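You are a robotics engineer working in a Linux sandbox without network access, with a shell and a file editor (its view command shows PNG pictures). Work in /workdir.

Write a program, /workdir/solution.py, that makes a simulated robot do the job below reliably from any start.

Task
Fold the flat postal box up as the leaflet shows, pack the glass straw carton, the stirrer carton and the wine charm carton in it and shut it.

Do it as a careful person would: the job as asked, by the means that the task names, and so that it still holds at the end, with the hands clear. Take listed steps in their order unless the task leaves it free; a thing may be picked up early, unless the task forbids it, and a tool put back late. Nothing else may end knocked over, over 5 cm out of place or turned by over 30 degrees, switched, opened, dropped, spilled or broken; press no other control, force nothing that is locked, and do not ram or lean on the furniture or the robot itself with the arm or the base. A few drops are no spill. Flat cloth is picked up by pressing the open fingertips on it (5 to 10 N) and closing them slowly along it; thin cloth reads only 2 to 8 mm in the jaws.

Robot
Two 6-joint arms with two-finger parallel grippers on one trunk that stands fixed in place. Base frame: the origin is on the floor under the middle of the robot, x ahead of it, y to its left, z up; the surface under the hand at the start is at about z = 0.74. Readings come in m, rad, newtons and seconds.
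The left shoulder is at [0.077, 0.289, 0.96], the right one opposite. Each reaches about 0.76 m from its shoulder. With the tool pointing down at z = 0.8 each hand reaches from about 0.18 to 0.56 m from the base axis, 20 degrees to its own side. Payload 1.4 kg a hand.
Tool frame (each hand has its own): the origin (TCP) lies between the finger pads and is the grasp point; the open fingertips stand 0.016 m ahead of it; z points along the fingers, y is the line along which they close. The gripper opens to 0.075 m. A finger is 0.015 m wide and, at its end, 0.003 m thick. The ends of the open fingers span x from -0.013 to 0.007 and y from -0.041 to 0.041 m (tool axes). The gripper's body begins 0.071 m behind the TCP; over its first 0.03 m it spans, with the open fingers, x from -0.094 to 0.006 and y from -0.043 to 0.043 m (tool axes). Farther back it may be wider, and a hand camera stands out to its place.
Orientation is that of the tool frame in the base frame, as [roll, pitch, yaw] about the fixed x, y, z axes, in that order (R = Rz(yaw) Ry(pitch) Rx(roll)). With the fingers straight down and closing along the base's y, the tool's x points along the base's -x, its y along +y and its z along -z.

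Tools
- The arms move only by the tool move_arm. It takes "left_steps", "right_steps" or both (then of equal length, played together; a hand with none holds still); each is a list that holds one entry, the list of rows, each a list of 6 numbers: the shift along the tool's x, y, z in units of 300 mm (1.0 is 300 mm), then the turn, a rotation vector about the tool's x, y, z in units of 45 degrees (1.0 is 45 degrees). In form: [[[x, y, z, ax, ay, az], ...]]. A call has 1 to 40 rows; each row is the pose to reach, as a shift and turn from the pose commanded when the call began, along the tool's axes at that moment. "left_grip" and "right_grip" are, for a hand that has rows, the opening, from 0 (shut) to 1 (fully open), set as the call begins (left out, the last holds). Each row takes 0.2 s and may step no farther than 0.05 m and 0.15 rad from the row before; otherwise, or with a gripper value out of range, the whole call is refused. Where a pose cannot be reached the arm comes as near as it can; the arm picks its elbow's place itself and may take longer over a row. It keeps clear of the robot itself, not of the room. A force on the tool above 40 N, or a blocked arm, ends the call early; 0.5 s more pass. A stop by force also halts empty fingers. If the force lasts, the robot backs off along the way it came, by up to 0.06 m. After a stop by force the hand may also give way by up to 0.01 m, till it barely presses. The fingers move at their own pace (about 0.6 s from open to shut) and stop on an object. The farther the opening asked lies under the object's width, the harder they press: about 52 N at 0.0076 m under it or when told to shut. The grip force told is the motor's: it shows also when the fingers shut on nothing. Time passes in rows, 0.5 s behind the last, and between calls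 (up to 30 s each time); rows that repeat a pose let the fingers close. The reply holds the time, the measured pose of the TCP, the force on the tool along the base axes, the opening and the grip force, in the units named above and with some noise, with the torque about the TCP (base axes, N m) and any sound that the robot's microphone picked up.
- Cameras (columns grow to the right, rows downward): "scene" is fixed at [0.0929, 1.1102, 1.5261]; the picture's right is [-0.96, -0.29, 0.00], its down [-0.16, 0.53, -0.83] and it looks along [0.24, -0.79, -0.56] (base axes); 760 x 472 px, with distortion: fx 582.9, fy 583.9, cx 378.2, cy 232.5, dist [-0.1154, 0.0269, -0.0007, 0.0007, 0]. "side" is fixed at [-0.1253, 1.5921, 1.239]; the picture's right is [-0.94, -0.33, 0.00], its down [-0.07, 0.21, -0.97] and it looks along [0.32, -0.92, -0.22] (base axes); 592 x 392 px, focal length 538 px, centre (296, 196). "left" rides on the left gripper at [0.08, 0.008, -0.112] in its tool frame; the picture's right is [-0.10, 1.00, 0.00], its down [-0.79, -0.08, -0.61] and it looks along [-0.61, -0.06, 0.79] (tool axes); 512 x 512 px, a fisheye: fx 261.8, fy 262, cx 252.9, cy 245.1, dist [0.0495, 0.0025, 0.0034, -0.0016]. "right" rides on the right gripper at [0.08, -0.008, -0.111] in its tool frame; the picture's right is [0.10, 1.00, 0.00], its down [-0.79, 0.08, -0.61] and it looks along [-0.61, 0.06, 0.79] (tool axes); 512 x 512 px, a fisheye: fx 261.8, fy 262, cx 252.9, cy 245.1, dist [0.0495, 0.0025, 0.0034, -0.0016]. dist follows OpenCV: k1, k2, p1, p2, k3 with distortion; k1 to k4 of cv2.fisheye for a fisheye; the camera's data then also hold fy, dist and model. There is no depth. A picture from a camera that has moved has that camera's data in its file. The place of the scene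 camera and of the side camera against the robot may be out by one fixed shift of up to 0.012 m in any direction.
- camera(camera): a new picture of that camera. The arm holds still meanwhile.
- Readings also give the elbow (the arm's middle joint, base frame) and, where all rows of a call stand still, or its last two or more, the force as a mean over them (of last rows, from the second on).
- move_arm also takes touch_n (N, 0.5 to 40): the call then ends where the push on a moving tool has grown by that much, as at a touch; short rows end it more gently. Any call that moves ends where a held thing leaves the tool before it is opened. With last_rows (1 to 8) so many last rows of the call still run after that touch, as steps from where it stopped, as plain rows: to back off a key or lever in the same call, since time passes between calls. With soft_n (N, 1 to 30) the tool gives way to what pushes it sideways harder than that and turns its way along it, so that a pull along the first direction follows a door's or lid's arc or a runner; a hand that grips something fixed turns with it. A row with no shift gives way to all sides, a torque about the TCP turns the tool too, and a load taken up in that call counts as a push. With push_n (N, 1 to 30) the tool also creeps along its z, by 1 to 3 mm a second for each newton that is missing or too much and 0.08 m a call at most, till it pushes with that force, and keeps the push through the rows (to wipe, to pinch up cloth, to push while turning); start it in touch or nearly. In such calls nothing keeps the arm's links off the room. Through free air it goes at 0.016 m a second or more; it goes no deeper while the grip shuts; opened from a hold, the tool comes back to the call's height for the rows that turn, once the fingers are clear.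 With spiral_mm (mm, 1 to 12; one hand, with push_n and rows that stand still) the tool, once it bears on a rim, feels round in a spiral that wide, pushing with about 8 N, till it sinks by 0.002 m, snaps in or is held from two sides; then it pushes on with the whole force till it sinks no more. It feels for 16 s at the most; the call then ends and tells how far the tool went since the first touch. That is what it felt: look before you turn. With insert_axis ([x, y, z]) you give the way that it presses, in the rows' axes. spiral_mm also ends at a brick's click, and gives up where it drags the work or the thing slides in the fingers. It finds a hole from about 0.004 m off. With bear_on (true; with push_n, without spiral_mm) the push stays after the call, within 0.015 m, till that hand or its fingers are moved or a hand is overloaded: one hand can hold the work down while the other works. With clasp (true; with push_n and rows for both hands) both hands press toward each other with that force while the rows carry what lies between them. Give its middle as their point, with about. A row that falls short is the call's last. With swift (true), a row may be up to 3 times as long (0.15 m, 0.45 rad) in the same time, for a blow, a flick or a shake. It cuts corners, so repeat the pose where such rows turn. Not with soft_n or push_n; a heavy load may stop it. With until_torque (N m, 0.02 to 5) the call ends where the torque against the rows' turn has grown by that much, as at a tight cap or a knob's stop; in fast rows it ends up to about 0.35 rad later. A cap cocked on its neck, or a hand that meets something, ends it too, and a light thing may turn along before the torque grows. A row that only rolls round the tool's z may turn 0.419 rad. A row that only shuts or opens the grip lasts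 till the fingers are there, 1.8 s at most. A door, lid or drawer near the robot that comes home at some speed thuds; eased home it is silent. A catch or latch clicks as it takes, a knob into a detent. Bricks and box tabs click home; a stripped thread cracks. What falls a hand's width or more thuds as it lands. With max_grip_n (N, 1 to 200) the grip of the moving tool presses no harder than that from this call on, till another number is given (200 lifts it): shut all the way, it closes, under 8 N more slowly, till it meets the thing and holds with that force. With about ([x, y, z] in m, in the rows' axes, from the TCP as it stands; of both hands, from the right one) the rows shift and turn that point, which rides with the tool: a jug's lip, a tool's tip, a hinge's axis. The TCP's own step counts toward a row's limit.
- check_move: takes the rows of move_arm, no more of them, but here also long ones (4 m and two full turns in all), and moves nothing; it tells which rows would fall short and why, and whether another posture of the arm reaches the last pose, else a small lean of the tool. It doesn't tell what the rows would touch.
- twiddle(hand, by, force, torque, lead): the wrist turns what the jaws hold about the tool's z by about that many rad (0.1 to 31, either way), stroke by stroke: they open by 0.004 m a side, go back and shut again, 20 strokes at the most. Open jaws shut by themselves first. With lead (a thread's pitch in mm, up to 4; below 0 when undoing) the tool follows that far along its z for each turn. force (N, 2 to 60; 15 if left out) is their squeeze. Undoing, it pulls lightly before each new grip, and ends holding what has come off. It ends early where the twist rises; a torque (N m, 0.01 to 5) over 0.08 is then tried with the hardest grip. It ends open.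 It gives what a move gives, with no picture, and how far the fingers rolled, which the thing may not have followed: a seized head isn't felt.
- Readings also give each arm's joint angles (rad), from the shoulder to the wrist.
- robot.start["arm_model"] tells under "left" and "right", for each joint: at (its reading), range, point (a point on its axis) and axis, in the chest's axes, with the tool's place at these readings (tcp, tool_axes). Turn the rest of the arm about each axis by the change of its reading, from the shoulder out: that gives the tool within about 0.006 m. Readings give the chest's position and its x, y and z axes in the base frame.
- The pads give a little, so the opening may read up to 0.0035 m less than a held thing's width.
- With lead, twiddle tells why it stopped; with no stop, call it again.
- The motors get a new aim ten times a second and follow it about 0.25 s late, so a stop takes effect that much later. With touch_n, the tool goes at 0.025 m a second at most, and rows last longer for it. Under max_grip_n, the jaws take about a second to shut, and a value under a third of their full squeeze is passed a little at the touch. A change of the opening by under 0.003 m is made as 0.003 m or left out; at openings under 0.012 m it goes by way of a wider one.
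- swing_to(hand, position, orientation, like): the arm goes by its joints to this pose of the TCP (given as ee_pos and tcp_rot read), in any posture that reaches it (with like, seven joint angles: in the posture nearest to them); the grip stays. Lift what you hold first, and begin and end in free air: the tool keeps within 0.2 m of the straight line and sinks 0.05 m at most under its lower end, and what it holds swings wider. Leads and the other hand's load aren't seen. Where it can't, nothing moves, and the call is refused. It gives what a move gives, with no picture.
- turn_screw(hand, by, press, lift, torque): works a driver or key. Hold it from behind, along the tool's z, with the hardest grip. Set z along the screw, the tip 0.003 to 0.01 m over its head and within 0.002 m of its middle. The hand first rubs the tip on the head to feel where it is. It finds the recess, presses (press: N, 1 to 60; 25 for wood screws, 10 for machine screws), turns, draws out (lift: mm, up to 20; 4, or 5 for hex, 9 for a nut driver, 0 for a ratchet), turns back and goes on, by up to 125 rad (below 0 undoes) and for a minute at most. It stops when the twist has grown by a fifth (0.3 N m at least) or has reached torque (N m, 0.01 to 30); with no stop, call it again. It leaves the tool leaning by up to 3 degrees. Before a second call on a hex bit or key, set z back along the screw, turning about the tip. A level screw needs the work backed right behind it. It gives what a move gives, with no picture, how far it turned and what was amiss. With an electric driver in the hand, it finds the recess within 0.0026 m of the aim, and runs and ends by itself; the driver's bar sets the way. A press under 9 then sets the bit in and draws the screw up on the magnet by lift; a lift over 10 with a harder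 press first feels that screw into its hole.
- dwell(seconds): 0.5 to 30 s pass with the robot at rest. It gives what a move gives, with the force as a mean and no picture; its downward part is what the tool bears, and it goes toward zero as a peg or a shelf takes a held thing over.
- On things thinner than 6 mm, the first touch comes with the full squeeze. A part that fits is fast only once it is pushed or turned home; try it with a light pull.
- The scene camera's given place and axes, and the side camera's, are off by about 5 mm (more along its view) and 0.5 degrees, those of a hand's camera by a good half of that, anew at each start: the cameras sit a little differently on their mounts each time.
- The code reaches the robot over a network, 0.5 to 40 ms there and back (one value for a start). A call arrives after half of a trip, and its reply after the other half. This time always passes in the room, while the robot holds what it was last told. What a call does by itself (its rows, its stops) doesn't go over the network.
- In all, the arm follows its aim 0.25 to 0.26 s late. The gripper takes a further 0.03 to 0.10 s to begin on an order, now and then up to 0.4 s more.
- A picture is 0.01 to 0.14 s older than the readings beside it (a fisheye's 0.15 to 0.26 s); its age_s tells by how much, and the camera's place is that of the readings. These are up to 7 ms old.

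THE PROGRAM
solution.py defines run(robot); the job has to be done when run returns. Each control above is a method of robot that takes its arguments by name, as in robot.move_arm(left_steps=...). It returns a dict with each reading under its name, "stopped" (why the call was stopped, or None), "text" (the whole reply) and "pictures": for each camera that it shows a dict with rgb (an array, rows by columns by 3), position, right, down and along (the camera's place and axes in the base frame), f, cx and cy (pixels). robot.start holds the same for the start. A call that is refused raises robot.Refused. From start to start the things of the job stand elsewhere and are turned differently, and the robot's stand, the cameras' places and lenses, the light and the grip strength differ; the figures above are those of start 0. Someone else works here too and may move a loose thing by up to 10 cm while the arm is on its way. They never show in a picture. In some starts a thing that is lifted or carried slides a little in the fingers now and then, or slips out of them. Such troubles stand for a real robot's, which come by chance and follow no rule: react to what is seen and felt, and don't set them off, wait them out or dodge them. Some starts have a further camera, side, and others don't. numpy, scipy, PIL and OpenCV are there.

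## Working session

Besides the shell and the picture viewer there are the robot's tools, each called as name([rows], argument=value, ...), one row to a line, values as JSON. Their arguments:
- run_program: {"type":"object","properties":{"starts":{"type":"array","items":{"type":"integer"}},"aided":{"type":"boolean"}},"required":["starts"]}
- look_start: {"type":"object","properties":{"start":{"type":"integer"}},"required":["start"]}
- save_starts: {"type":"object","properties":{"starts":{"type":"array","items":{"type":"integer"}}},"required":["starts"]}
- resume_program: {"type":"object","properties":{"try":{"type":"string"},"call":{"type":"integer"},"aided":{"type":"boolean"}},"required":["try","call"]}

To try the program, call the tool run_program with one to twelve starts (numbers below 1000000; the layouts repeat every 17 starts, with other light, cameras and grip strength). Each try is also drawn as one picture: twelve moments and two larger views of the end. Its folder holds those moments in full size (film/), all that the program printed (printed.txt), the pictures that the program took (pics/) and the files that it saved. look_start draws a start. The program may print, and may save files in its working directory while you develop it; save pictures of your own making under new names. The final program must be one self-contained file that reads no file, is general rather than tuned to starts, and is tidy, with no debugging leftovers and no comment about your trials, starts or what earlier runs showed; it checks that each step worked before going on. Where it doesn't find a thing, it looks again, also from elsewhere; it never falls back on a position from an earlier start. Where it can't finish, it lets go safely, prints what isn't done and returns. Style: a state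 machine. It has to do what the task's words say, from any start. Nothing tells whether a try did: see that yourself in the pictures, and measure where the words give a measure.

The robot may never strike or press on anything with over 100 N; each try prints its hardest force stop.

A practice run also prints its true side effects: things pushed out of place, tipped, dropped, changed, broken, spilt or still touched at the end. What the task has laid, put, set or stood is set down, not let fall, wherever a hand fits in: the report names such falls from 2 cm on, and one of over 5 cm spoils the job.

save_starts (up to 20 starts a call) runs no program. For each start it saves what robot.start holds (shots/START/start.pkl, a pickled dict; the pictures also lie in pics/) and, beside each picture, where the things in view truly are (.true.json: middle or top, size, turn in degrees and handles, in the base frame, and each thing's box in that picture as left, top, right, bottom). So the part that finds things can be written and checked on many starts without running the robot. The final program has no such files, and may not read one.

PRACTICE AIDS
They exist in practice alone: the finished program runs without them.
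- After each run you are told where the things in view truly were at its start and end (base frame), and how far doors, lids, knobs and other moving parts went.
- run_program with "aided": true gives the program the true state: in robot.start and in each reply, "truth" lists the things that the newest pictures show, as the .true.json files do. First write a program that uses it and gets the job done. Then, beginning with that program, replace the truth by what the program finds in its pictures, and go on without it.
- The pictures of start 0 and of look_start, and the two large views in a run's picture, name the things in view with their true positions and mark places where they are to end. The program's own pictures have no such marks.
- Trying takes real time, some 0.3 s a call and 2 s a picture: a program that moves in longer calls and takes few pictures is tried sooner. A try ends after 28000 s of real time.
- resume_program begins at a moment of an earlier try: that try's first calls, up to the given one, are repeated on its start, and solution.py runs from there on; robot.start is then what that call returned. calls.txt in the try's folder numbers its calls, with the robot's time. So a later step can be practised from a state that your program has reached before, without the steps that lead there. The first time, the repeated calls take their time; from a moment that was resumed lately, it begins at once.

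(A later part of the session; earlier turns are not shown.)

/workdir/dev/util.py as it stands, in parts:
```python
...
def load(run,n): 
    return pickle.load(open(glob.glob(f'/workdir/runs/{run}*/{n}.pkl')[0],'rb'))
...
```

```bash
cd /workdir/dev; cat e1.py off.py view.py t1.py t2.py show.py util.py cam.py fit.py cal6.py; ls /workdir /workdir/runs /workdir/shots /workdir/start0 /workdir/start0/pics
```

```text
def experiment(b):
    j=Job(b); j.look(); w=j.world; B=w.B; h='left'
    import os; log(os.path.exists('/workdir/runs/023_start0/rec.pkl'))
    j.park('right')
    way=Way([0.05,-0.02,0.001],DOWN).within(B)
    def trial(tag,F0,steps,other=False):
        j.press(h,way,F0); o=tag
        try:
            for F,rep in steps:
                p={h:[way.shifted(0,F)]*rep}
                if other: p['right']=[b.way['right'].shifted(UP*0.005)]
                b.move(p); D=inv(meas(b.r,h))@b.cmd[h]; o+=f' {np.linalg.norm(D[:3,3])*1e3:.0f}/{np.linalg.norm(logrot(D[:3,:3])):.2f}'
        except Halt as e: o+=str(e)[:60]
        log(o); j.lift(h,0.04); b.swing(h,way.shifted(UP*0.05))
    trial('lat5 x1',17,[((0,-5,-17),1),((0,-5,-17),3)])
    trial('lat5 x2',17,[((0,-5,-17),2)])
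    trial('lat5 x2 two',17,[((0,-5,-17),2)],True)
    trial('lat slow',17,[((0,-k,-17),2) for k in range(1,11)])
    trial('lat slow+',17,[((0,k,-17),2) for k in range(1,11)])
    trial('down',17,[((0,0,-k),2) for k in range(19,36,2)])
from util import *
NOLOG=1
for f in ('arm','calfix','space','hw2','plan','view'): exec(open(f'/workdir/dev/{f}.py').read())
_old=Stance.__init__
ALL=[]
def _new(s,world,h,steps,merit=0.,touch=()):
    steps=list(steps); _old(s,world,h,steps,merit,touch); s.args=(world,h,steps,touch); ALL.append(s)
Stance.__init__=_new
def why(s):
    world,h,steps,touch=s.args; o=[]
    for i,(way,opening,ang) in enumerate(steps):
        w=way.within(world.B); q,m=ik(h,w.T); mm=np.minimum(q-LIM[:,0],LIM[:,1]-q)
        o.append((m*0.1,f'ik{i}:J{mm.argmin()+1 if mm.min()<=m+1e-9 else "reach"}')); P=balls(h,q,opening)
        for n,bl in zip(PANELS,world.panels(ang)):
            g=gaps(P,[bl]); g[:FINGERS]+=0.008 if n not in touch else 1; o.append((g.min(),f'{n}{i}:b{g.argmin()}'))
        o+=[(gaps(P,SLAB).min()-0.015,f'slab{i}'),(gaps(P,world.things).min(),f'thing{i}'),((P[:,2]-RADII)[FINGERS:].min()-TABLE,f'table{i}')]
    v,n=min(o); return v,n
def workers(): 
    W=[(why(c),c.hand[0],round(c.merit,2)) for c in ALL if len(c.args[2])>3]; ALL.clear()
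    return ' '.join(f'{h}{w[0]*1e3:.0f}/{w[1]}' for hh in 'lr' for w,h,m in sorted([x for x in W if x[1]==hh],reverse=True)[:4])

def things_of(T):
    out=[]
    for n,t in T.items():
        if 'carton' in n and 'size' in t or 'tray' in n:
            h=np.array(t['size'])/2; out.append(block(pose(t['centre'],rz(t['yaw'])),-h,h))
    return out
# offline sketch of arms and box
def sketch(arms,B,ang,name='../v/a.png',eyes=((1.2,0.2,1.1),(0.4,1.1,1.0),(0.4,0.201,1.9)),size=400,blocks=()):
    ims=[]
    for eye in eyes:
        eye=np.array(eye,float); c=B[:3,3]+[0,0,0.06]; al=unit(c-eye); rt=unit(np.cross(al,[0,0,1.] if al[2]>-0.99 else [1,0,0.])); dn=np.cross(al,rt); f=size*np.linalg.norm(c-eye)/0.62
        pr=lambda P:(lambda X:(X[...,:2]/X[...,2:]*f+size/2,X[...,2]))((np.asarray(P)-eye)@np.array([rt,dn,al]).T)
        im=np.full((size,size,3),255,np.uint8); items=[]
        for n,T in panel_poses(ang).items():
            P=np.array(PANELS[n][3]); uv,z=pr(app(B@T,np.c_[P,np.full(len(P),CARD/2)])); flat=abs(T[2,2])>0.999 and T[2,3]<0.01
            items.append((9 if flat else z.mean(),'p',uv,0))
        for k,P in enumerate(arms):
            uv,z=pr(P); items+=[(z[i],'b',uv[i],(RADII[i]*f/z[i],k)) for i in range(len(P))]
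        for z,t,uv,r in sorted(items,key=lambda i:-i[0]):
            if t=='p': cv2.fillPoly(im,[np.int32(uv)],(150,200,230)); cv2.polylines(im,[np.int32(uv)],True,(0,60,90),1)
            else: cv2.circle(im,tuple(np.int32(uv)),max(1,int(r[0])),((230,170,150),(150,200,150),(170,150,230))[r[1]%3],-1); cv2.circle(im,tuple(np.int32(uv)),max(1,int(r[0])),(60,60,60),1)
        ims.append(im)
    im=np.hstack(ims)
    if name: cv2.imwrite(name,im)
    return im
from off import *
import time
print(len(edge_leans(0)))
def show(n,r):
    (p,top)=r
    return f'{n}:{top:.1f}{p[0].hand[0]}' if p else f'{n}:--'
for c in ((0.36,0.2),(0.40,0.2),(0.44,0.2),(0.40,0.26)):
  for a in (0,20,40,60,80,110):
    B=pose([*c,0.74],rz(a)); tray=[block(np.eye(4),[0.25,-0.25,0.74],[0.58,c[1]-0.225,0.752]),block(np.eye(4),[0.25,-0.25,0.74],[0.58,c[1]-0.25,0.764])]; t=time.time(); o=[]
    o.append(show('L',side_sweeps(World(B,{'L':12},tray),'L'))); o.append(show('R',side_sweeps(World(B,{'L':80,'R':12},tray),'R')))
    for e in ('lf','rf','lb','rb'): o.append(show(e,ear_sweeps(World(B,{'L':80,'R':80},tray),e)))
    o.append(show('F',front_sweeps(World(B,dict(L=80,R=80,lf=80,rf=80,lb=80,rb=80,T=6,I=6),tray)))); ALL.clear()
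    print(c,a,' '.join(o),f'{time.time()-t:.0f}s',flush=True)
from off import *
import sys
R=pickle.load(open(glob.glob(f'../runs/{sys.argv[1]}*/rec.pkl')[0],'rb'))
for i,k in list(enumerate(R))[int(sys.argv[2]):int(sys.argv[3]) or None]:
    r=k['r']; o=f"{i} {r['time']:.0f}"
    for h in SIDE:
        D=inv(meas(r,h))@k['cmd'][h]; o+=f" {h[0]} {np.array(r[h+'_ee_pos'])} lead {(k['cmd'][h][:3,3]-r[h+'_ee_pos'])*1e3//1} {np.linalg.norm(logrot(D[:3,:3])):.2f} f{r[h+'_contact_force']}"
    print(o)
import sys,glob,pickle,cv2,numpy as np
# show.py run name[:x0,y0,x1,y1] ... -> v/a.png
run=sorted(glob.glob('/workdir/runs/*'))[-1] if sys.argv[1]=='-' else glob.glob(f'/workdir/runs/{int(sys.argv[1]):03d}_*')[0]
H=int(sys.argv[2]); cols=int(sys.argv[3]); ims=[]
for a in sys.argv[4:]:
    n,_,c=a.partition(':')
    if n.startswith('film'):
        im=cv2.imread(sorted(glob.glob(f'{run}/film/*'))[int(n[4:])])
    else: d=pickle.load(open(f'{run}/{n}.pkl','rb')); im=(d['p'] if 'p' in d else d if 'rgb' in d else list(d['pictures'].values())[0])['rgb'][...,::-1]
    if c: x0,y0,x1,y1=map(int,c.split(',')); im=im[y0:y1,x0:x1]
    im=cv2.resize(np.ascontiguousarray(im),(int(im.shape[1]*H/im.shape[0]),H),interpolation=cv2.INTER_CUBIC)
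    cv2.putText(im,n,(4,16),0,0.55,(0,255,255),2); ims.append(im)
rows=[np.hstack(ims[i:i+cols]) for i in range(0,len(ims),cols)]; W=max(r.shape[1] for r in rows)
cv2.imwrite('/workdir/v/a.png',np.vstack([np.pad(r,((0,0),(0,W-r.shape[1]),(0,0))) for r in rows]))
import pickle,json,glob
import numpy as np,cv2
from kin import *
from cam import *
exec(open('/workdir/dev/model.py').read())
np.set_printoptions(precision=3,suppress=True,linewidth=170)
def start(s):
    d=pickle.load(open(f'/workdir/shots/{s}/start.pkl','rb')); T={}
    for f in glob.glob(f'/workdir/shots/{s}/pics/*.true.json'):
        for t in json.load(open(f))['things']: T[t['name']]=t
    return d,T
def box_of(T):
    b=T['flat postal box']; P=[];Q=[]
    ref={'left side':(0,0.1015),'right side':(0,-0.1015),'front wall':(-0.0766,0),'back wall':(0.0766,0),'wall top':(-0.1296,0),'lid':(0.1297,0),'left front ear':(-0.0732,0.1288),'right front ear':(-0.0732,-0.1288),'left back ear':(0.0732,0.1288),'right back ear':(0.0732,-0.1288),'inner wall':(-0.1363,0)}
    for n,p in ref.items():
        t=T.get('flat postal box '+n)
        if t and abs(t['pivot'][2]-0.7415)<0.0012: P.append(p);Q.append(t['pivot'][:2])
    P.append((0,0));Q.append(b['centre'][:2]); P=np.array(P)@[1,1j];Q=np.array(Q)@[1,1j]
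    r=((Q-Q.mean())*np.conj(P-P.mean())).sum(); a=np.angle(r) if len(P)>2 else np.radians(b['yaw']+90); c=Q.mean()-np.exp(1j*a)*P.mean()
    return pose([c.real,c.imag,0.74],rz(np.degrees(a)))
exec(open('/workdir/dev/fit.py').read())
def load(run,n): 
    return pickle.load(open(glob.glob(f'/workdir/runs/{run}*/{n}.pkl')[0],'rb'))
def draw(cam,B,ang={},im=None,col=(0,255,0)):
    im=cam.rgb[...,::-1].copy() if im is None else im
    for n,T in panel_poses(ang).items():
        P=np.array(PANELS[n][3]); P=np.concatenate([np.linspace(a,b,6) for a,b in zip(P,np.roll(P,-1,0))])
        uv=cam.project(app(B@T,np.c_[P,np.full(len(P),CARD/2)])); cv2.polylines(im,[np.int32(np.clip(uv,-2000,2000)*16)],True,col,1,cv2.LINE_AA,4)
    return im
import numpy as np, cv2
class Cam:
    def __init__(s,p):
        s.rgb=p.get('rgb'); s.pos=np.array(p['position'],float)
        R=np.array([p['right'],p['down'],p['along']],float); u,_,vt=np.linalg.svd(R); s.R=u@vt
        s.f=np.array([p['f'],p.get('fy',p['f'])]); s.c=np.array([p['cx'],p['cy']])
        s.model=p.get('model','pinhole'); s.dist=np.array(p.get('dist',[0]*5),float)
    def project(s,P):
        X=(np.asarray(P,float)-s.pos)@s.R.T
        k=s.dist
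        if s.model=='fisheye':
            r=np.hypot(X[...,0],X[...,1])+1e-12; t=np.arctan2(r,X[...,2]); t2=t*t
            xy=X[...,:2]*(t*(1+t2*(k[0]+t2*(k[1]+t2*(k[2]+t2*k[3]))))/r)[...,None]
        else:
            z=np.maximum(X[...,2],1e-3); x=np.clip(X[...,0]/z,-1.5,1.5); y=np.clip(X[...,1]/z,-1.5,1.5); r2=x*x+y*y
            g=1+r2*(k[0]+r2*(k[1]+r2*k[4]))
            xy=np.stack([x*g+2*k[2]*x*y+k[3]*(r2+2*x*x),y*g+k[2]*(r2+2*y*y)+2*k[3]*x*y],-1)
        return xy*s.f+s.c
    def rays(s,uv):
        uv=np.asarray(uv,float); xy=(uv-s.c)/s.f; k=s.dist
        if s.model=='fisheye':
            td=np.linalg.norm(xy,axis=-1)+1e-12; t=td.copy()
            for _ in range(10):
                t2=t*t; t=td/(1+t2*(k[0]+t2*(k[1]+t2*(k[2]+t2*k[3]))))
            d=np.concatenate([xy*(np.sin(t)/td)[...,None],np.cos(t)[...,None]],-1)
        else:
            x0,y0=xy[...,0],xy[...,1]; x,y=x0,y0
            for _ in range(10):
                r2=x*x+y*y; g=1+r2*(k[0]+r2*(k[1]+r2*k[4]))
                x,y=(x0-2*k[2]*x*y-k[3]*(r2+2*x*x))/g,(y0-k[2]*(r2+2*y*y)-2*k[3]*x*y)/g
            d=np.stack([x,y,np.ones_like(x)],-1); d/=np.linalg.norm(d,axis=-1,keepdims=True)
        return d@s.R
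    def on_plane(s,uv,z):
        d=s.rays(uv); return s.pos+d*((z-s.pos[2])/d[...,2])[...,None]
from scipy.ndimage import gaussian_filter1d
# ---- straight pieces of the flat blank that show in a picture
def flat_lines():
    half=[(-0.188,0),(-0.188,0.040),(-0.191,0.042),(-0.191,0.072),(-0.188,0.074),(-0.188,0.0975),(-0.1363,0.0985),None,
          (-0.132,0.1035),(-0.132,0.1425),(-0.112,0.1535),(-0.0732,0.1535),(-0.0732,0.1548),(0.0732,0.1548),(0.0732,0.1535),(0.112,0.1535),(0.132,0.1425),(0.132,0.108),None,
          (0.143,0.112),(0.156,0.125),(0.171,0.135),(0.187,0.142),(0.249,0.142),(0.266,0.097),None,(0.273,0.090),(0.318,0.078),(0.318,0)]
    L=[(a,b,0) for a,b in zip(half,half[1:]) if a and b and np.hypot(a[0]-b[0],a[1]-b[1])>0.01]
    L+=[((u,0),(u,v),1) for u,v in ((-0.0766,0.034),(0.0766,0.098),(0.1297,0.095),(0.273,0.088),(-0.133,0.096))]
    L+=[((-0.07,0.1015),(0.07,0.1015),1),((0.138,0.097),(0.264,0.097),1),((-0.0732,0.106),(-0.0732,0.15),1),((0.0732,0.106),(0.0732,0.15),1)]
    L+=[((b[0],-b[1]),(a[0],-a[1]),k) for a,b,k in L]
    A=[];Bb=[];K=[]
    for a,b,k in L:
        a,b=np.array(a),np.array(b); n=max(1,int(round(np.linalg.norm(b-a)/0.016)))
        for i in range(n): A.append(a+(b-a)*(i+0.1)/n); Bb.append(a+(b-a)*(i+0.9)/n); K.append(k)
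    return np.array(A),np.array(Bb),np.array(K)
FA,FB,FK=flat_lines()
def features(rgb):
    im=rgb.astype(np.float32)+3; L=np.log(im); lum=np.log(im.mean(2))
    s=cv2.GaussianBlur(L,(0,0),1.0); rg=s[...,0]-s[...,1]; gb=s[...,1]-s[...,2]
    ok=((s[...,0]-s[...,2]>0.25)&(rg>0.06)&(rg<0.5)&(gb<0.75)&(s.mean(2)>np.log(45))).astype(np.uint8)
    ok=cv2.morphologyEx(ok,cv2.MORPH_CLOSE,np.ones((5,5),np.uint8)); ok=cv2.erode(ok,np.ones((5,5),np.uint8))
    return np.dstack([lum,L[...,0]-L[...,1],L[...,1]-L[...,2],ok.astype(np.float32)])
def profiles(feat,pa,pb,R,step=0.5):
    t=pb-pa; n=np.stack([t[:,1],-t[:,0]],-1); n/=np.linalg.norm(n,axis=1,keepdims=True)+1e-9
    off=np.arange(-R,R+1e-6,step); s=np.linspace(0,1,7)
    uv=(pa[:,None,None]+t[:,None,None]*s[None,:,None,None]+n[:,None,None]*off[None,None,:,None]).astype(np.float32)
    uv=uv.reshape(-1,len(off),2)
    p=cv2.remap(feat,uv[...,0],uv[...,1],cv2.INTER_LINEAR).reshape(len(pa),7,len(off),4)
    return p.mean(1),n,off
def flat_response(cam,feat,B,R):
    out=np.stack([-(FB-FA)[:,1],(FB-FA)[:,0]],-1); out/=np.linalg.norm(out,axis=1,keepdims=True)
    c=app(inv(B),cam.pos); facing=((c[:2]-FA)*out).sum(1)>0
    w=np.where((FK==0)&facing,CARD/2,CARD)
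    a,b=np.c_[FA,w],np.c_[FB,w]; mid=(a+b)/2
    pa,pb=cam.project(app(B,a)),cam.project(app(B,b))
    p,n,off=profiles(feat,pa,pb,R)
    px=((cam.project(app(B,mid+np.c_[out,0*w]*0.001))-cam.project(app(B,mid)))*n).sum(1)
    ok=p[...,3]>0.99
    step=gaussian_filter1d(p[...,1],2.4,axis=1,order=1)*2.4*2.5*np.sign(px)[:,None]
    r=np.tanh(step/0.05)
    for lo,hi,s in ((0,0.6,2.4),(0.6,1.1,3.6),(1.1,2,6),(2,99,10)):
        m=(FK==1)&(np.abs(px)>=lo)&(np.abs(px)<hi)
        if m.any(): r[m]=np.tanh(gaussian_filter1d(p[m,:,0],s,axis=1,order=2,truncate=5)*s*s/0.04)
    return mid,n,off,np.where(ok,r,0),ok,px
def moved(B,d,about):
    R=rotvec(d[3:6]); return pose(about+d[:3]-R@about,R)@B
def climb(J,off,resp,sigma,rng,rounds=5,n=500):
    """the change of the parameters under which the pieces, moved by J, meet the most response"""
    idx=np.arange(len(J)); mean=np.zeros(len(sigma)); Lc=np.diag(sigma); st=off[1]-off[0]
    for k in range(rounds):
        d=mean+rng.standard_normal((n,len(sigma)))@Lc.T; d[0]=mean
        spread=np.sqrt(np.median(((J@Lc)**2).sum(1))); blur=max(0.5,0.22*spread)
        r=gaussian_filter1d(np.maximum(resp,0)**2,blur/st,axis=1,mode='constant')*np.sqrt(1+(blur/1.5)**2)
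        i=np.clip(np.rint((d@J.T-off[0])/st).astype(int),0,len(off)-1)
        sc=r[idx,i].sum(1)-0.5*((d/sigma)**2).sum(1)
        top=d[np.argsort(-sc)[:n//16]]; mean=top[:n//40].mean(0)
        Lc=np.linalg.cholesky(0.8*np.cov(top.T)+0.08*Lc@Lc.T)
    return mean
def peaks(off,resp,centre,win):
    g=resp*np.exp(-0.5*((off[None]-centre[:,None])/win)**2); i=np.clip(g.argmax(1),1,len(off)-2); k=np.arange(len(i))
    for _ in range(4): i=np.clip(i+np.argmax(np.stack([resp[k,i-1],resp[k,i]+1e-9,resp[k,i+1]]),0)-1,1,len(off)-2)
    a,b,c=resp[k,i-1],resp[k,i],resp[k,i+1]
    return off[i]+np.clip(0.5*(a-c)/np.minimum(a-2*b+c,-1e-6),-1,1)*(off[1]-off[0]),b
def fit_flat(cam,B,sigma,about,seed=0):
    feat=features(cam.rgb); rng=np.random.default_rng(seed); sigma=np.array(sigma); B0=B
    def lin(B,R):
        mid,n,off,resp,ok,px=flat_response(cam,feat,B,R); p0=cam.project(app(B,mid))
        J=np.stack([((cam.project(app(moved(B,e*1e-4,about),mid))-p0)*n).sum(1)/1e-4 for e in np.eye(6)],1)
        return J,off,resp,ok,px
    for R,sc in ((45,1),(20,0.35),(10,0.12)):
        J,off,resp,ok,px=lin(B,R); m=ok.any(1)
        B=moved(B,climb(J[m],off,resp[m],sigma*sc,rng),about)
    for win in (3,2,1.5,1.5):
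        J,off,resp,ok,px=lin(B,16); e,s=peaks(off,resp,np.zeros(len(J)),win); seen=ok[:,len(off)//2]
        d=np.zeros(6)
        for _ in range(4):
            w=seen*np.clip(s,0,1)**2/(1+((e-J@d)/0.8)**2)**2/0.5**2
            H=J.T@(J*w[:,None])+np.diag(1/sigma**2); d=np.linalg.solve(H,J.T@(w*e))
        B=moved(B,d,about)
    good=seen&(s>0.25)&(np.abs(e-J@d)<1.5)
    return B,H,good.sum(),seen.sum(),np.where(good,(e-J@d)/px,np.nan)
from cal3 import *
exec(open('arm.py').read())
def calib(O):
    x=ARM_MEAN.copy()
    for it in range(5):
        A=[np.diag(1/ARM_SIGMA)];Y=[(ARM_MEAN-x)/ARM_SIGMA];RR=[]
        for o in O:
            c=np.array(o['cam']['position']); q=bent(o['h'],o['q'],np.tanh(o['lag']/0.003))
            def f(x):
                E=real_pose(o['h'],x,q)@small(x[12:])@inv(o['Tt']); return np.r_[app(E,c)-c,logrot(E[:3,:3])]
            r=f(x); J=np.stack([(f(x+e*1e-5)-r)/1e-5 for e in np.eye(18)],1)
            W=np.linalg.cholesky(np.linalg.inv(np.linalg.inv(o['H'])*4+np.diag([0.0004**2]*3+[0.0005**2]*3))).T
            A.append(W@J);Y.append(-W@r); RR.append(r[:3]+np.cross(r[3:],o['Tm'][:3,3]-c))
        x=x+np.linalg.lstsq(np.vstack(A),np.concatenate(Y),rcond=None)[0]
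    return x,np.array(RR)
def tips(rgb,guess):
    g=np.log(rgb.astype(np.float32).mean(2)+3); out=[]
    for u,v in guess:
        w=cv2.getRectSubPix(g,(41,41),(float(round(u)),float(round(v)+8))); w=cv2.resize(np.exp(w),None,fx=5,fy=5,interpolation=cv2.INTER_CUBIC)
        lo,hi=np.percentile(w,5),np.percentile(w[:80],50)
        if hi<2*lo: return None
        n,lab=cv2.connectedComponents(np.uint8(w<(lo+hi)/2)); k=np.bincount(lab[-1][lab[-1]>0],minlength=1).argmax()
        ys,xs=np.nonzero(lab==k)
        if k==0 or ys.min()==0: return None
        top=np.sort(ys)[:150].mean(); m=np.abs(ys-top-8)<8
        out.append([(xs[m].mean()-102)/5+round(u),(top-102)/5+round(v)+8])
    return np.array(out)
CAL={}
for run in ('010_start0','010_start13','010_start9'):
    for h in SIDE:
        O=[o for o in out if o['run']==run and o['h']==h and o['g']>70 and o['i']<26]
        x,RR=calib(O); CAL[run[9:],h]=x
        uv=[]
        for o in O:
            p=load(run,f"{h}{o['i']:02d}")['p']; cam=Cam(p); t=tips(p['rgb'],cam.project(app(o['Tm'],[[0.006,-0.039,0.016],[0.006,0.039,0.016]])))
            if t is not None: uv.append(t)
        m=np.median(uv,0); M=small(x[12:])@inv(o['Tm']); d=cam.rays(m)@M[:3,:3].T; c=app(M,cam.pos); P=c+d*((0.016-c[2])/d[:,2])[:,None]
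        print(run,h,RR.std(0)*1e3,'mount',x[12:]*1e3,len(uv),np.median(np.abs(uv-m),0).ravel(),'tips',P[:,:2].ravel()*1e3)
open('calfix.py','w').write('CAL='+repr({k:np.round(v,5).tolist() for k,v in CAL.items()})+'\n')
/workdir:
dev
pics
runs
shots
solution.py
start0
v

/workdir/runs:
002_start0
003_start0
004_start0
005_start0
006_start0
007_start0
008_start0
009_start0
010_start0
010_start13
010_start9
011_start0
012_start0
013_start0
014_start0
015_start0
016_start0
017_start0
018_start0
019_start0
020_start0
021_start0
022_start0
023_start0
024_start0

/workdir/shots:
0
1
10
11
12
13
14
15
16
2
3
4
5
6
7
8
9

/workdir/start0:
pics

/workdir/start0/pics:
000_left.json
000_left.png
000_right.json
000_right.png
000_scene.json
000_scene.png
000_side.json
000_side.png
```

View /workdir/start0/pics/000_scene.png

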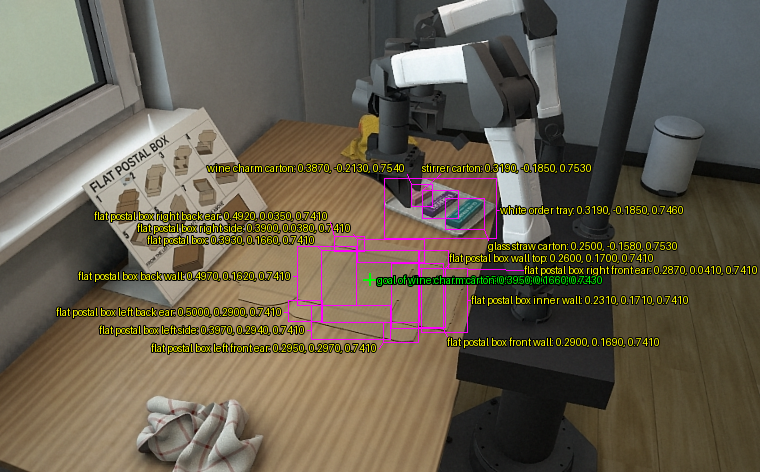

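```bash
cd /workdir; ls v pics; for r in 002 003 004 005; do ls runs/${r}_start0 runs/${r}_start0/pics | head -30; done; cat runs/023_start0/log.txt; cat runs/022_start0/log.txt; python3 -c "
import json;print(json.dumps(json.load(open('shots/0/pics/000_scene.true.json')))[:5000])"
```

```text
pics:

v:
a.png
all0.png
all1.png
b.png
box.png
leaf.png
left.png
ortho.png
runs/002_start0:
calls.txt
film
film.png
pics
printed.txt
solution.py

runs/002_start0/pics:
000_left.json
000_left.png
000_right.json
000_right.png
000_scene.json
000_scene.png
000_side.json
000_side.png
002_left.json
002_left.png
004_left.json
004_left.png
006_left.json
006_left.png
010_right.json
010_right.png
011_left.json
011_left.png
012_scene.json
012_scene.png
runs/003_start0:
calls.txt
closed.pkl
film
film.png
g0_-45.pkl
g0_-90.pkl
g0_0.pkl
g0_45.pkl
g0_90.pkl
g1_-45.pkl
g1_-90.pkl
g1_0.pkl
g1_45.pkl
g1_90.pkl
leaf0.2.pkl
leaf0.28.pkl
log.txt
pics
printed.txt
solution.py

runs/003_start0/pics:
000_left.json
000_left.png
000_right.json
000_right.png
000_scene.json
000_scene.png
000_side.json
runs/004_start0:
calls.txt
film
film.png
log.txt
pics
printed.txt
rec.pkl
solution.py

runs/004_start0/pics:
000_left.json
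000_left.png
000_right.json
000_right.png
000_scene.json
000_scene.png
000_side.json
000_side.png
runs/005_start0:
calls.txt
film
film.png
log.txt
p0.pkl
p1.pkl
pa130.pkl
pa20.pkl
pa60.pkl
pics
printed.txt
rec.pkl
s0.pkl
s1.pkl
solution.py

runs/005_start0/pics:
000_left.json
000_left.png
000_right.json
000_right.png
000_scene.json
000_scene.png
000_side.json
000_side.png
006_left.json
006_left.png
007_scene.json
007_scene.png
lift L left score 2.4 rooms 44 25 34 F 17 z [ 0.  0. -1.] hold [-0.11   0.02   0.001]
 2(-11,-0) 5(-13,-1) -> L=1
lift L left score 2.4 rooms 48 27 23 F 17 z [ 0.  0. -1.] hold [-0.05   0.02   0.001]
 1(-2,-2) 3(-4,-3) 4(-4,-4) 8(-5,-3) 11(-5,-4) 15(-5,-5) 16(-4,-7) 20(-4,-8) 27(-3,-7) -> L=7
L left score 2.2 rooms 35 29 24 F 16 z [ 0.     -0.5299 -0.848 ] hold [0.    0.02  0.001]
 7 6 11 18 27 38 53 75 88 107 122 135
held t=103 | l (1 76 28) e(1 3 -3) F(-2 -3 -1) g0 | r (0 21 5) e(0 1 4) F(-0 -0 -16) g0 | box 0 0 1 0 0 L=136 lf=-3 lb=-3
-> L=81 lf=-1 lb=-1
lift R right score 2.6 rooms 44 65 22 F 17 z [ 0.  0. -1.] hold [ 0.05  -0.02   0.001]
HALT  stopped in row 2 (left hand): the arm was blocked (hand on something outside); the commanded pose is now the measured one
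t=32 N=6 -0.0(154.2 0.6) 0.0(142.0 6.4) -> 0.0 [0.1728 0.8063]
t=32 N=10 0.0(153.3 -0.7) 0.0(153.0 0.5) 0.9(119.0 16.8) -> 0.9 [-0.  0.]
t=24 N=6 0.7(153.4 -0.1) 0.8(153.2 0.4) 0.9(129.3 12.5) -> 0.9 [0.1999 0.0061]
t=24 N=10 0.8(152.9 -0.5) 0.8(153.1 -0.0) 2.6(152.9 1.6) 0.3(123.8 14.7) -> 0.3 [ 0.8119 -0.3753]
t=18 N=6 0.1(153.2 -0.2) 0.1(153.1 0.1) 1.1(130.5 9.4) -> 1.1 [-0.  0.]
t=18 N=10 0.7(153.1 -0.4) 0.9(153.0 0.3) 3.4(152.7 2.6) 0.0(125.8 13.6) -> 0.0 [ 0.4155 -0.3839]
t=12 N=6 0.0(153.3 -0.4) 0.4(153.2 0.5) 1.2(133.1 8.0) -> 1.2 [0. 0.]
t=12 N=10 0.7(152.9 -0.4) 0.9(153.0 0.4) 4.0(153.0 3.2) 7.7(152.5 6.9) 0.0(110.8 18.4) -> 0.0 [0.39   0.2189]
t=6 N=6 -0.0(153.1 -0.3) 1.0(153.3 1.2) 3.2(153.0 3.6) 0.7(128.0 11.7) -> 0.7 [0.1997 0.0107]
t=6 N=10 0.6(153.1 -0.3) 0.7(153.1 0.0) 5.1(152.5 4.3) 7.9(152.1 7.1) 10.6(151.7 9.6) -> 0.0 [0. 0.]
{"time_s": 0.0, "things": [{"name": "flat postal box", "centre": [0.393, 0.166, 0.741], "size": [0.203, 0.153, 0.003], "yaw": -92.0, "tilt": 0, "foot_top_z": [0.74, 0.743], "box": [321, 250, 419, 322]}, {"name": "glass straw carton", "centre": [0.25, -0.158, 0.753], "size": [0.125, 0.04, 0.019], "yaw": 71.0, "tilt": 0, "foot_top_z": [0.744, 0.763], "box": [445, 198, 484, 229]}, {"name": "flat postal box inside", "top": [0.395, 0.166, 0.743], "size": [0.176, 0.116], "yaw": -92.0}, {"name": "stirrer carton", "centre": [0.319, -0.185, 0.753], "size": [0.115, 0.034, 0.018], "yaw": 68.0, "tilt": 0, "foot_top_z": [0.744, 0.762], "box": [422, 190, 458, 218]}, {"name": "wine charm carton", "centre": [0.387, -0.213, 0.754], "size": [0.075, 0.045, 0.02], "yaw": 65.0, "tilt": 0, "foot_top_z": [0.744, 0.764], "box": [411, 184, 432, 206]}, {"name": "white order tray", "centre": [0.319, -0.185, 0.746], "size": [0.18, 0.24, 0.012], "yaw": 68.0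, "tilt": 0, "foot_top_z": [0.74, 0.752], "box": [384, 178, 496, 238]}, {"name": "flat postal box front wall", "centre": [0.29, 0.169, 0.741], "moves": "turns", "axis": [0.03, 1.0, 0.0], "pivot": [0.317, 0.168, 0.741], "now": -0.0, "shut_open": [90.0, 0.0], "box": [391, 263, 443, 328]}, {"name": "flat postal box wall top", "centre": [0.26, 0.17, 0.741], "moves": "turns", "axis": [0.03, 1.0, 0.0], "pivot": [0.264, 0.17, 0.741], "now": -0.0, "shut_open": [90.0, 0.0], "box": [418, 268, 445, 327]}, {"name": "flat postal box right front ear", "centre": [0.287, 0.041, 0.741], "handles": [[0.265, 0.046, 0.741]], "moves": "turns", "axis": [0.03, 1.0, 0.0], "pivot": [0.316, 0.039, 0.741], "now": -0.0, "shut_open": [90.0, 0.0], "box": [418, 250, 448, 268]}, {"name": "flat postal box inner wall", "centre": [0.231, 0.171, 0.741], "handles": [[0.213, 0.171, 0.741]], "moves": "turns", "axis": [0.03, 1.0, 0.0], "pivot": [0.257, 0.17, 0.741], "now": 0.0, "shut_open": [90.0, 0.0], "box": [421, 268, 467, 332]}, {"name": "flat postal box right side", "centre": [0.39, 0.038, 0.741], "moves": "turns", "axis": [-1.0, 0.03, 0.0], "pivot": [0.39, 0.064, 0.741], "now": 0.0, "shut_open": [90.0, 0.0], "box": [357, 239, 424, 262]}, {"name": "flat postal box left front ear", "centre": [0.295, 0.297, 0.741], "handles": [[0.272, 0.287, 0.741]], "moves": "turns", "axis": [0.03, 1.0, 0.0], "pivot": [0.324, 0.297, 0.741], "now": -0.0, "shut_open": [90.0, 0.0], "box": [383, 322, 418, 342]}, {"name": "flat postal box back wall", "centre": [0.497, 0.162, 0.741], "moves": "turns", "axis": [-0.03, -1.0, 0.0], "pivot": [0.47, 0.163, 0.741], "now": -0.0, "shut_open": [90.0, 0.0], "box": [297, 246, 356, 305]}, {"name": "flat postal box left side", "centre": [0.397, 0.294, 0.741], "moves": "turns", "axis": [1.0,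 -0.03, 0.0], "pivot": [0.397, 0.267, 0.741], "now": 0.0, "shut_open": [90.0, 0.0], "box": [311, 305, 390, 339]}, {"name": "flat postal box right back ear", "centre": [0.492, 0.035, 0.741], "handles": [[0.515, 0.038, 0.741]], "moves": "turns", "axis": [-0.03, -1.0, 0.0], "pivot": [0.463, 0.035, 0.741], "now": 0.0, "shut_open": [90.0, 0.0], "box": [334, 236, 364, 251]}, {"name": "flat postal box left back ear", "centre": [0.5, 0.29, 0.741], "handles": [[0.522, 0.279, 0.741]], "moves": "turns", "axis": [-0.03, -1.0, 0.0], "pivot": [0.471, 0.292, 0.741], "now": 0.0, "shut_open": [90.0, 0.0], "box": [288, 300, 322, 321]}]}
```

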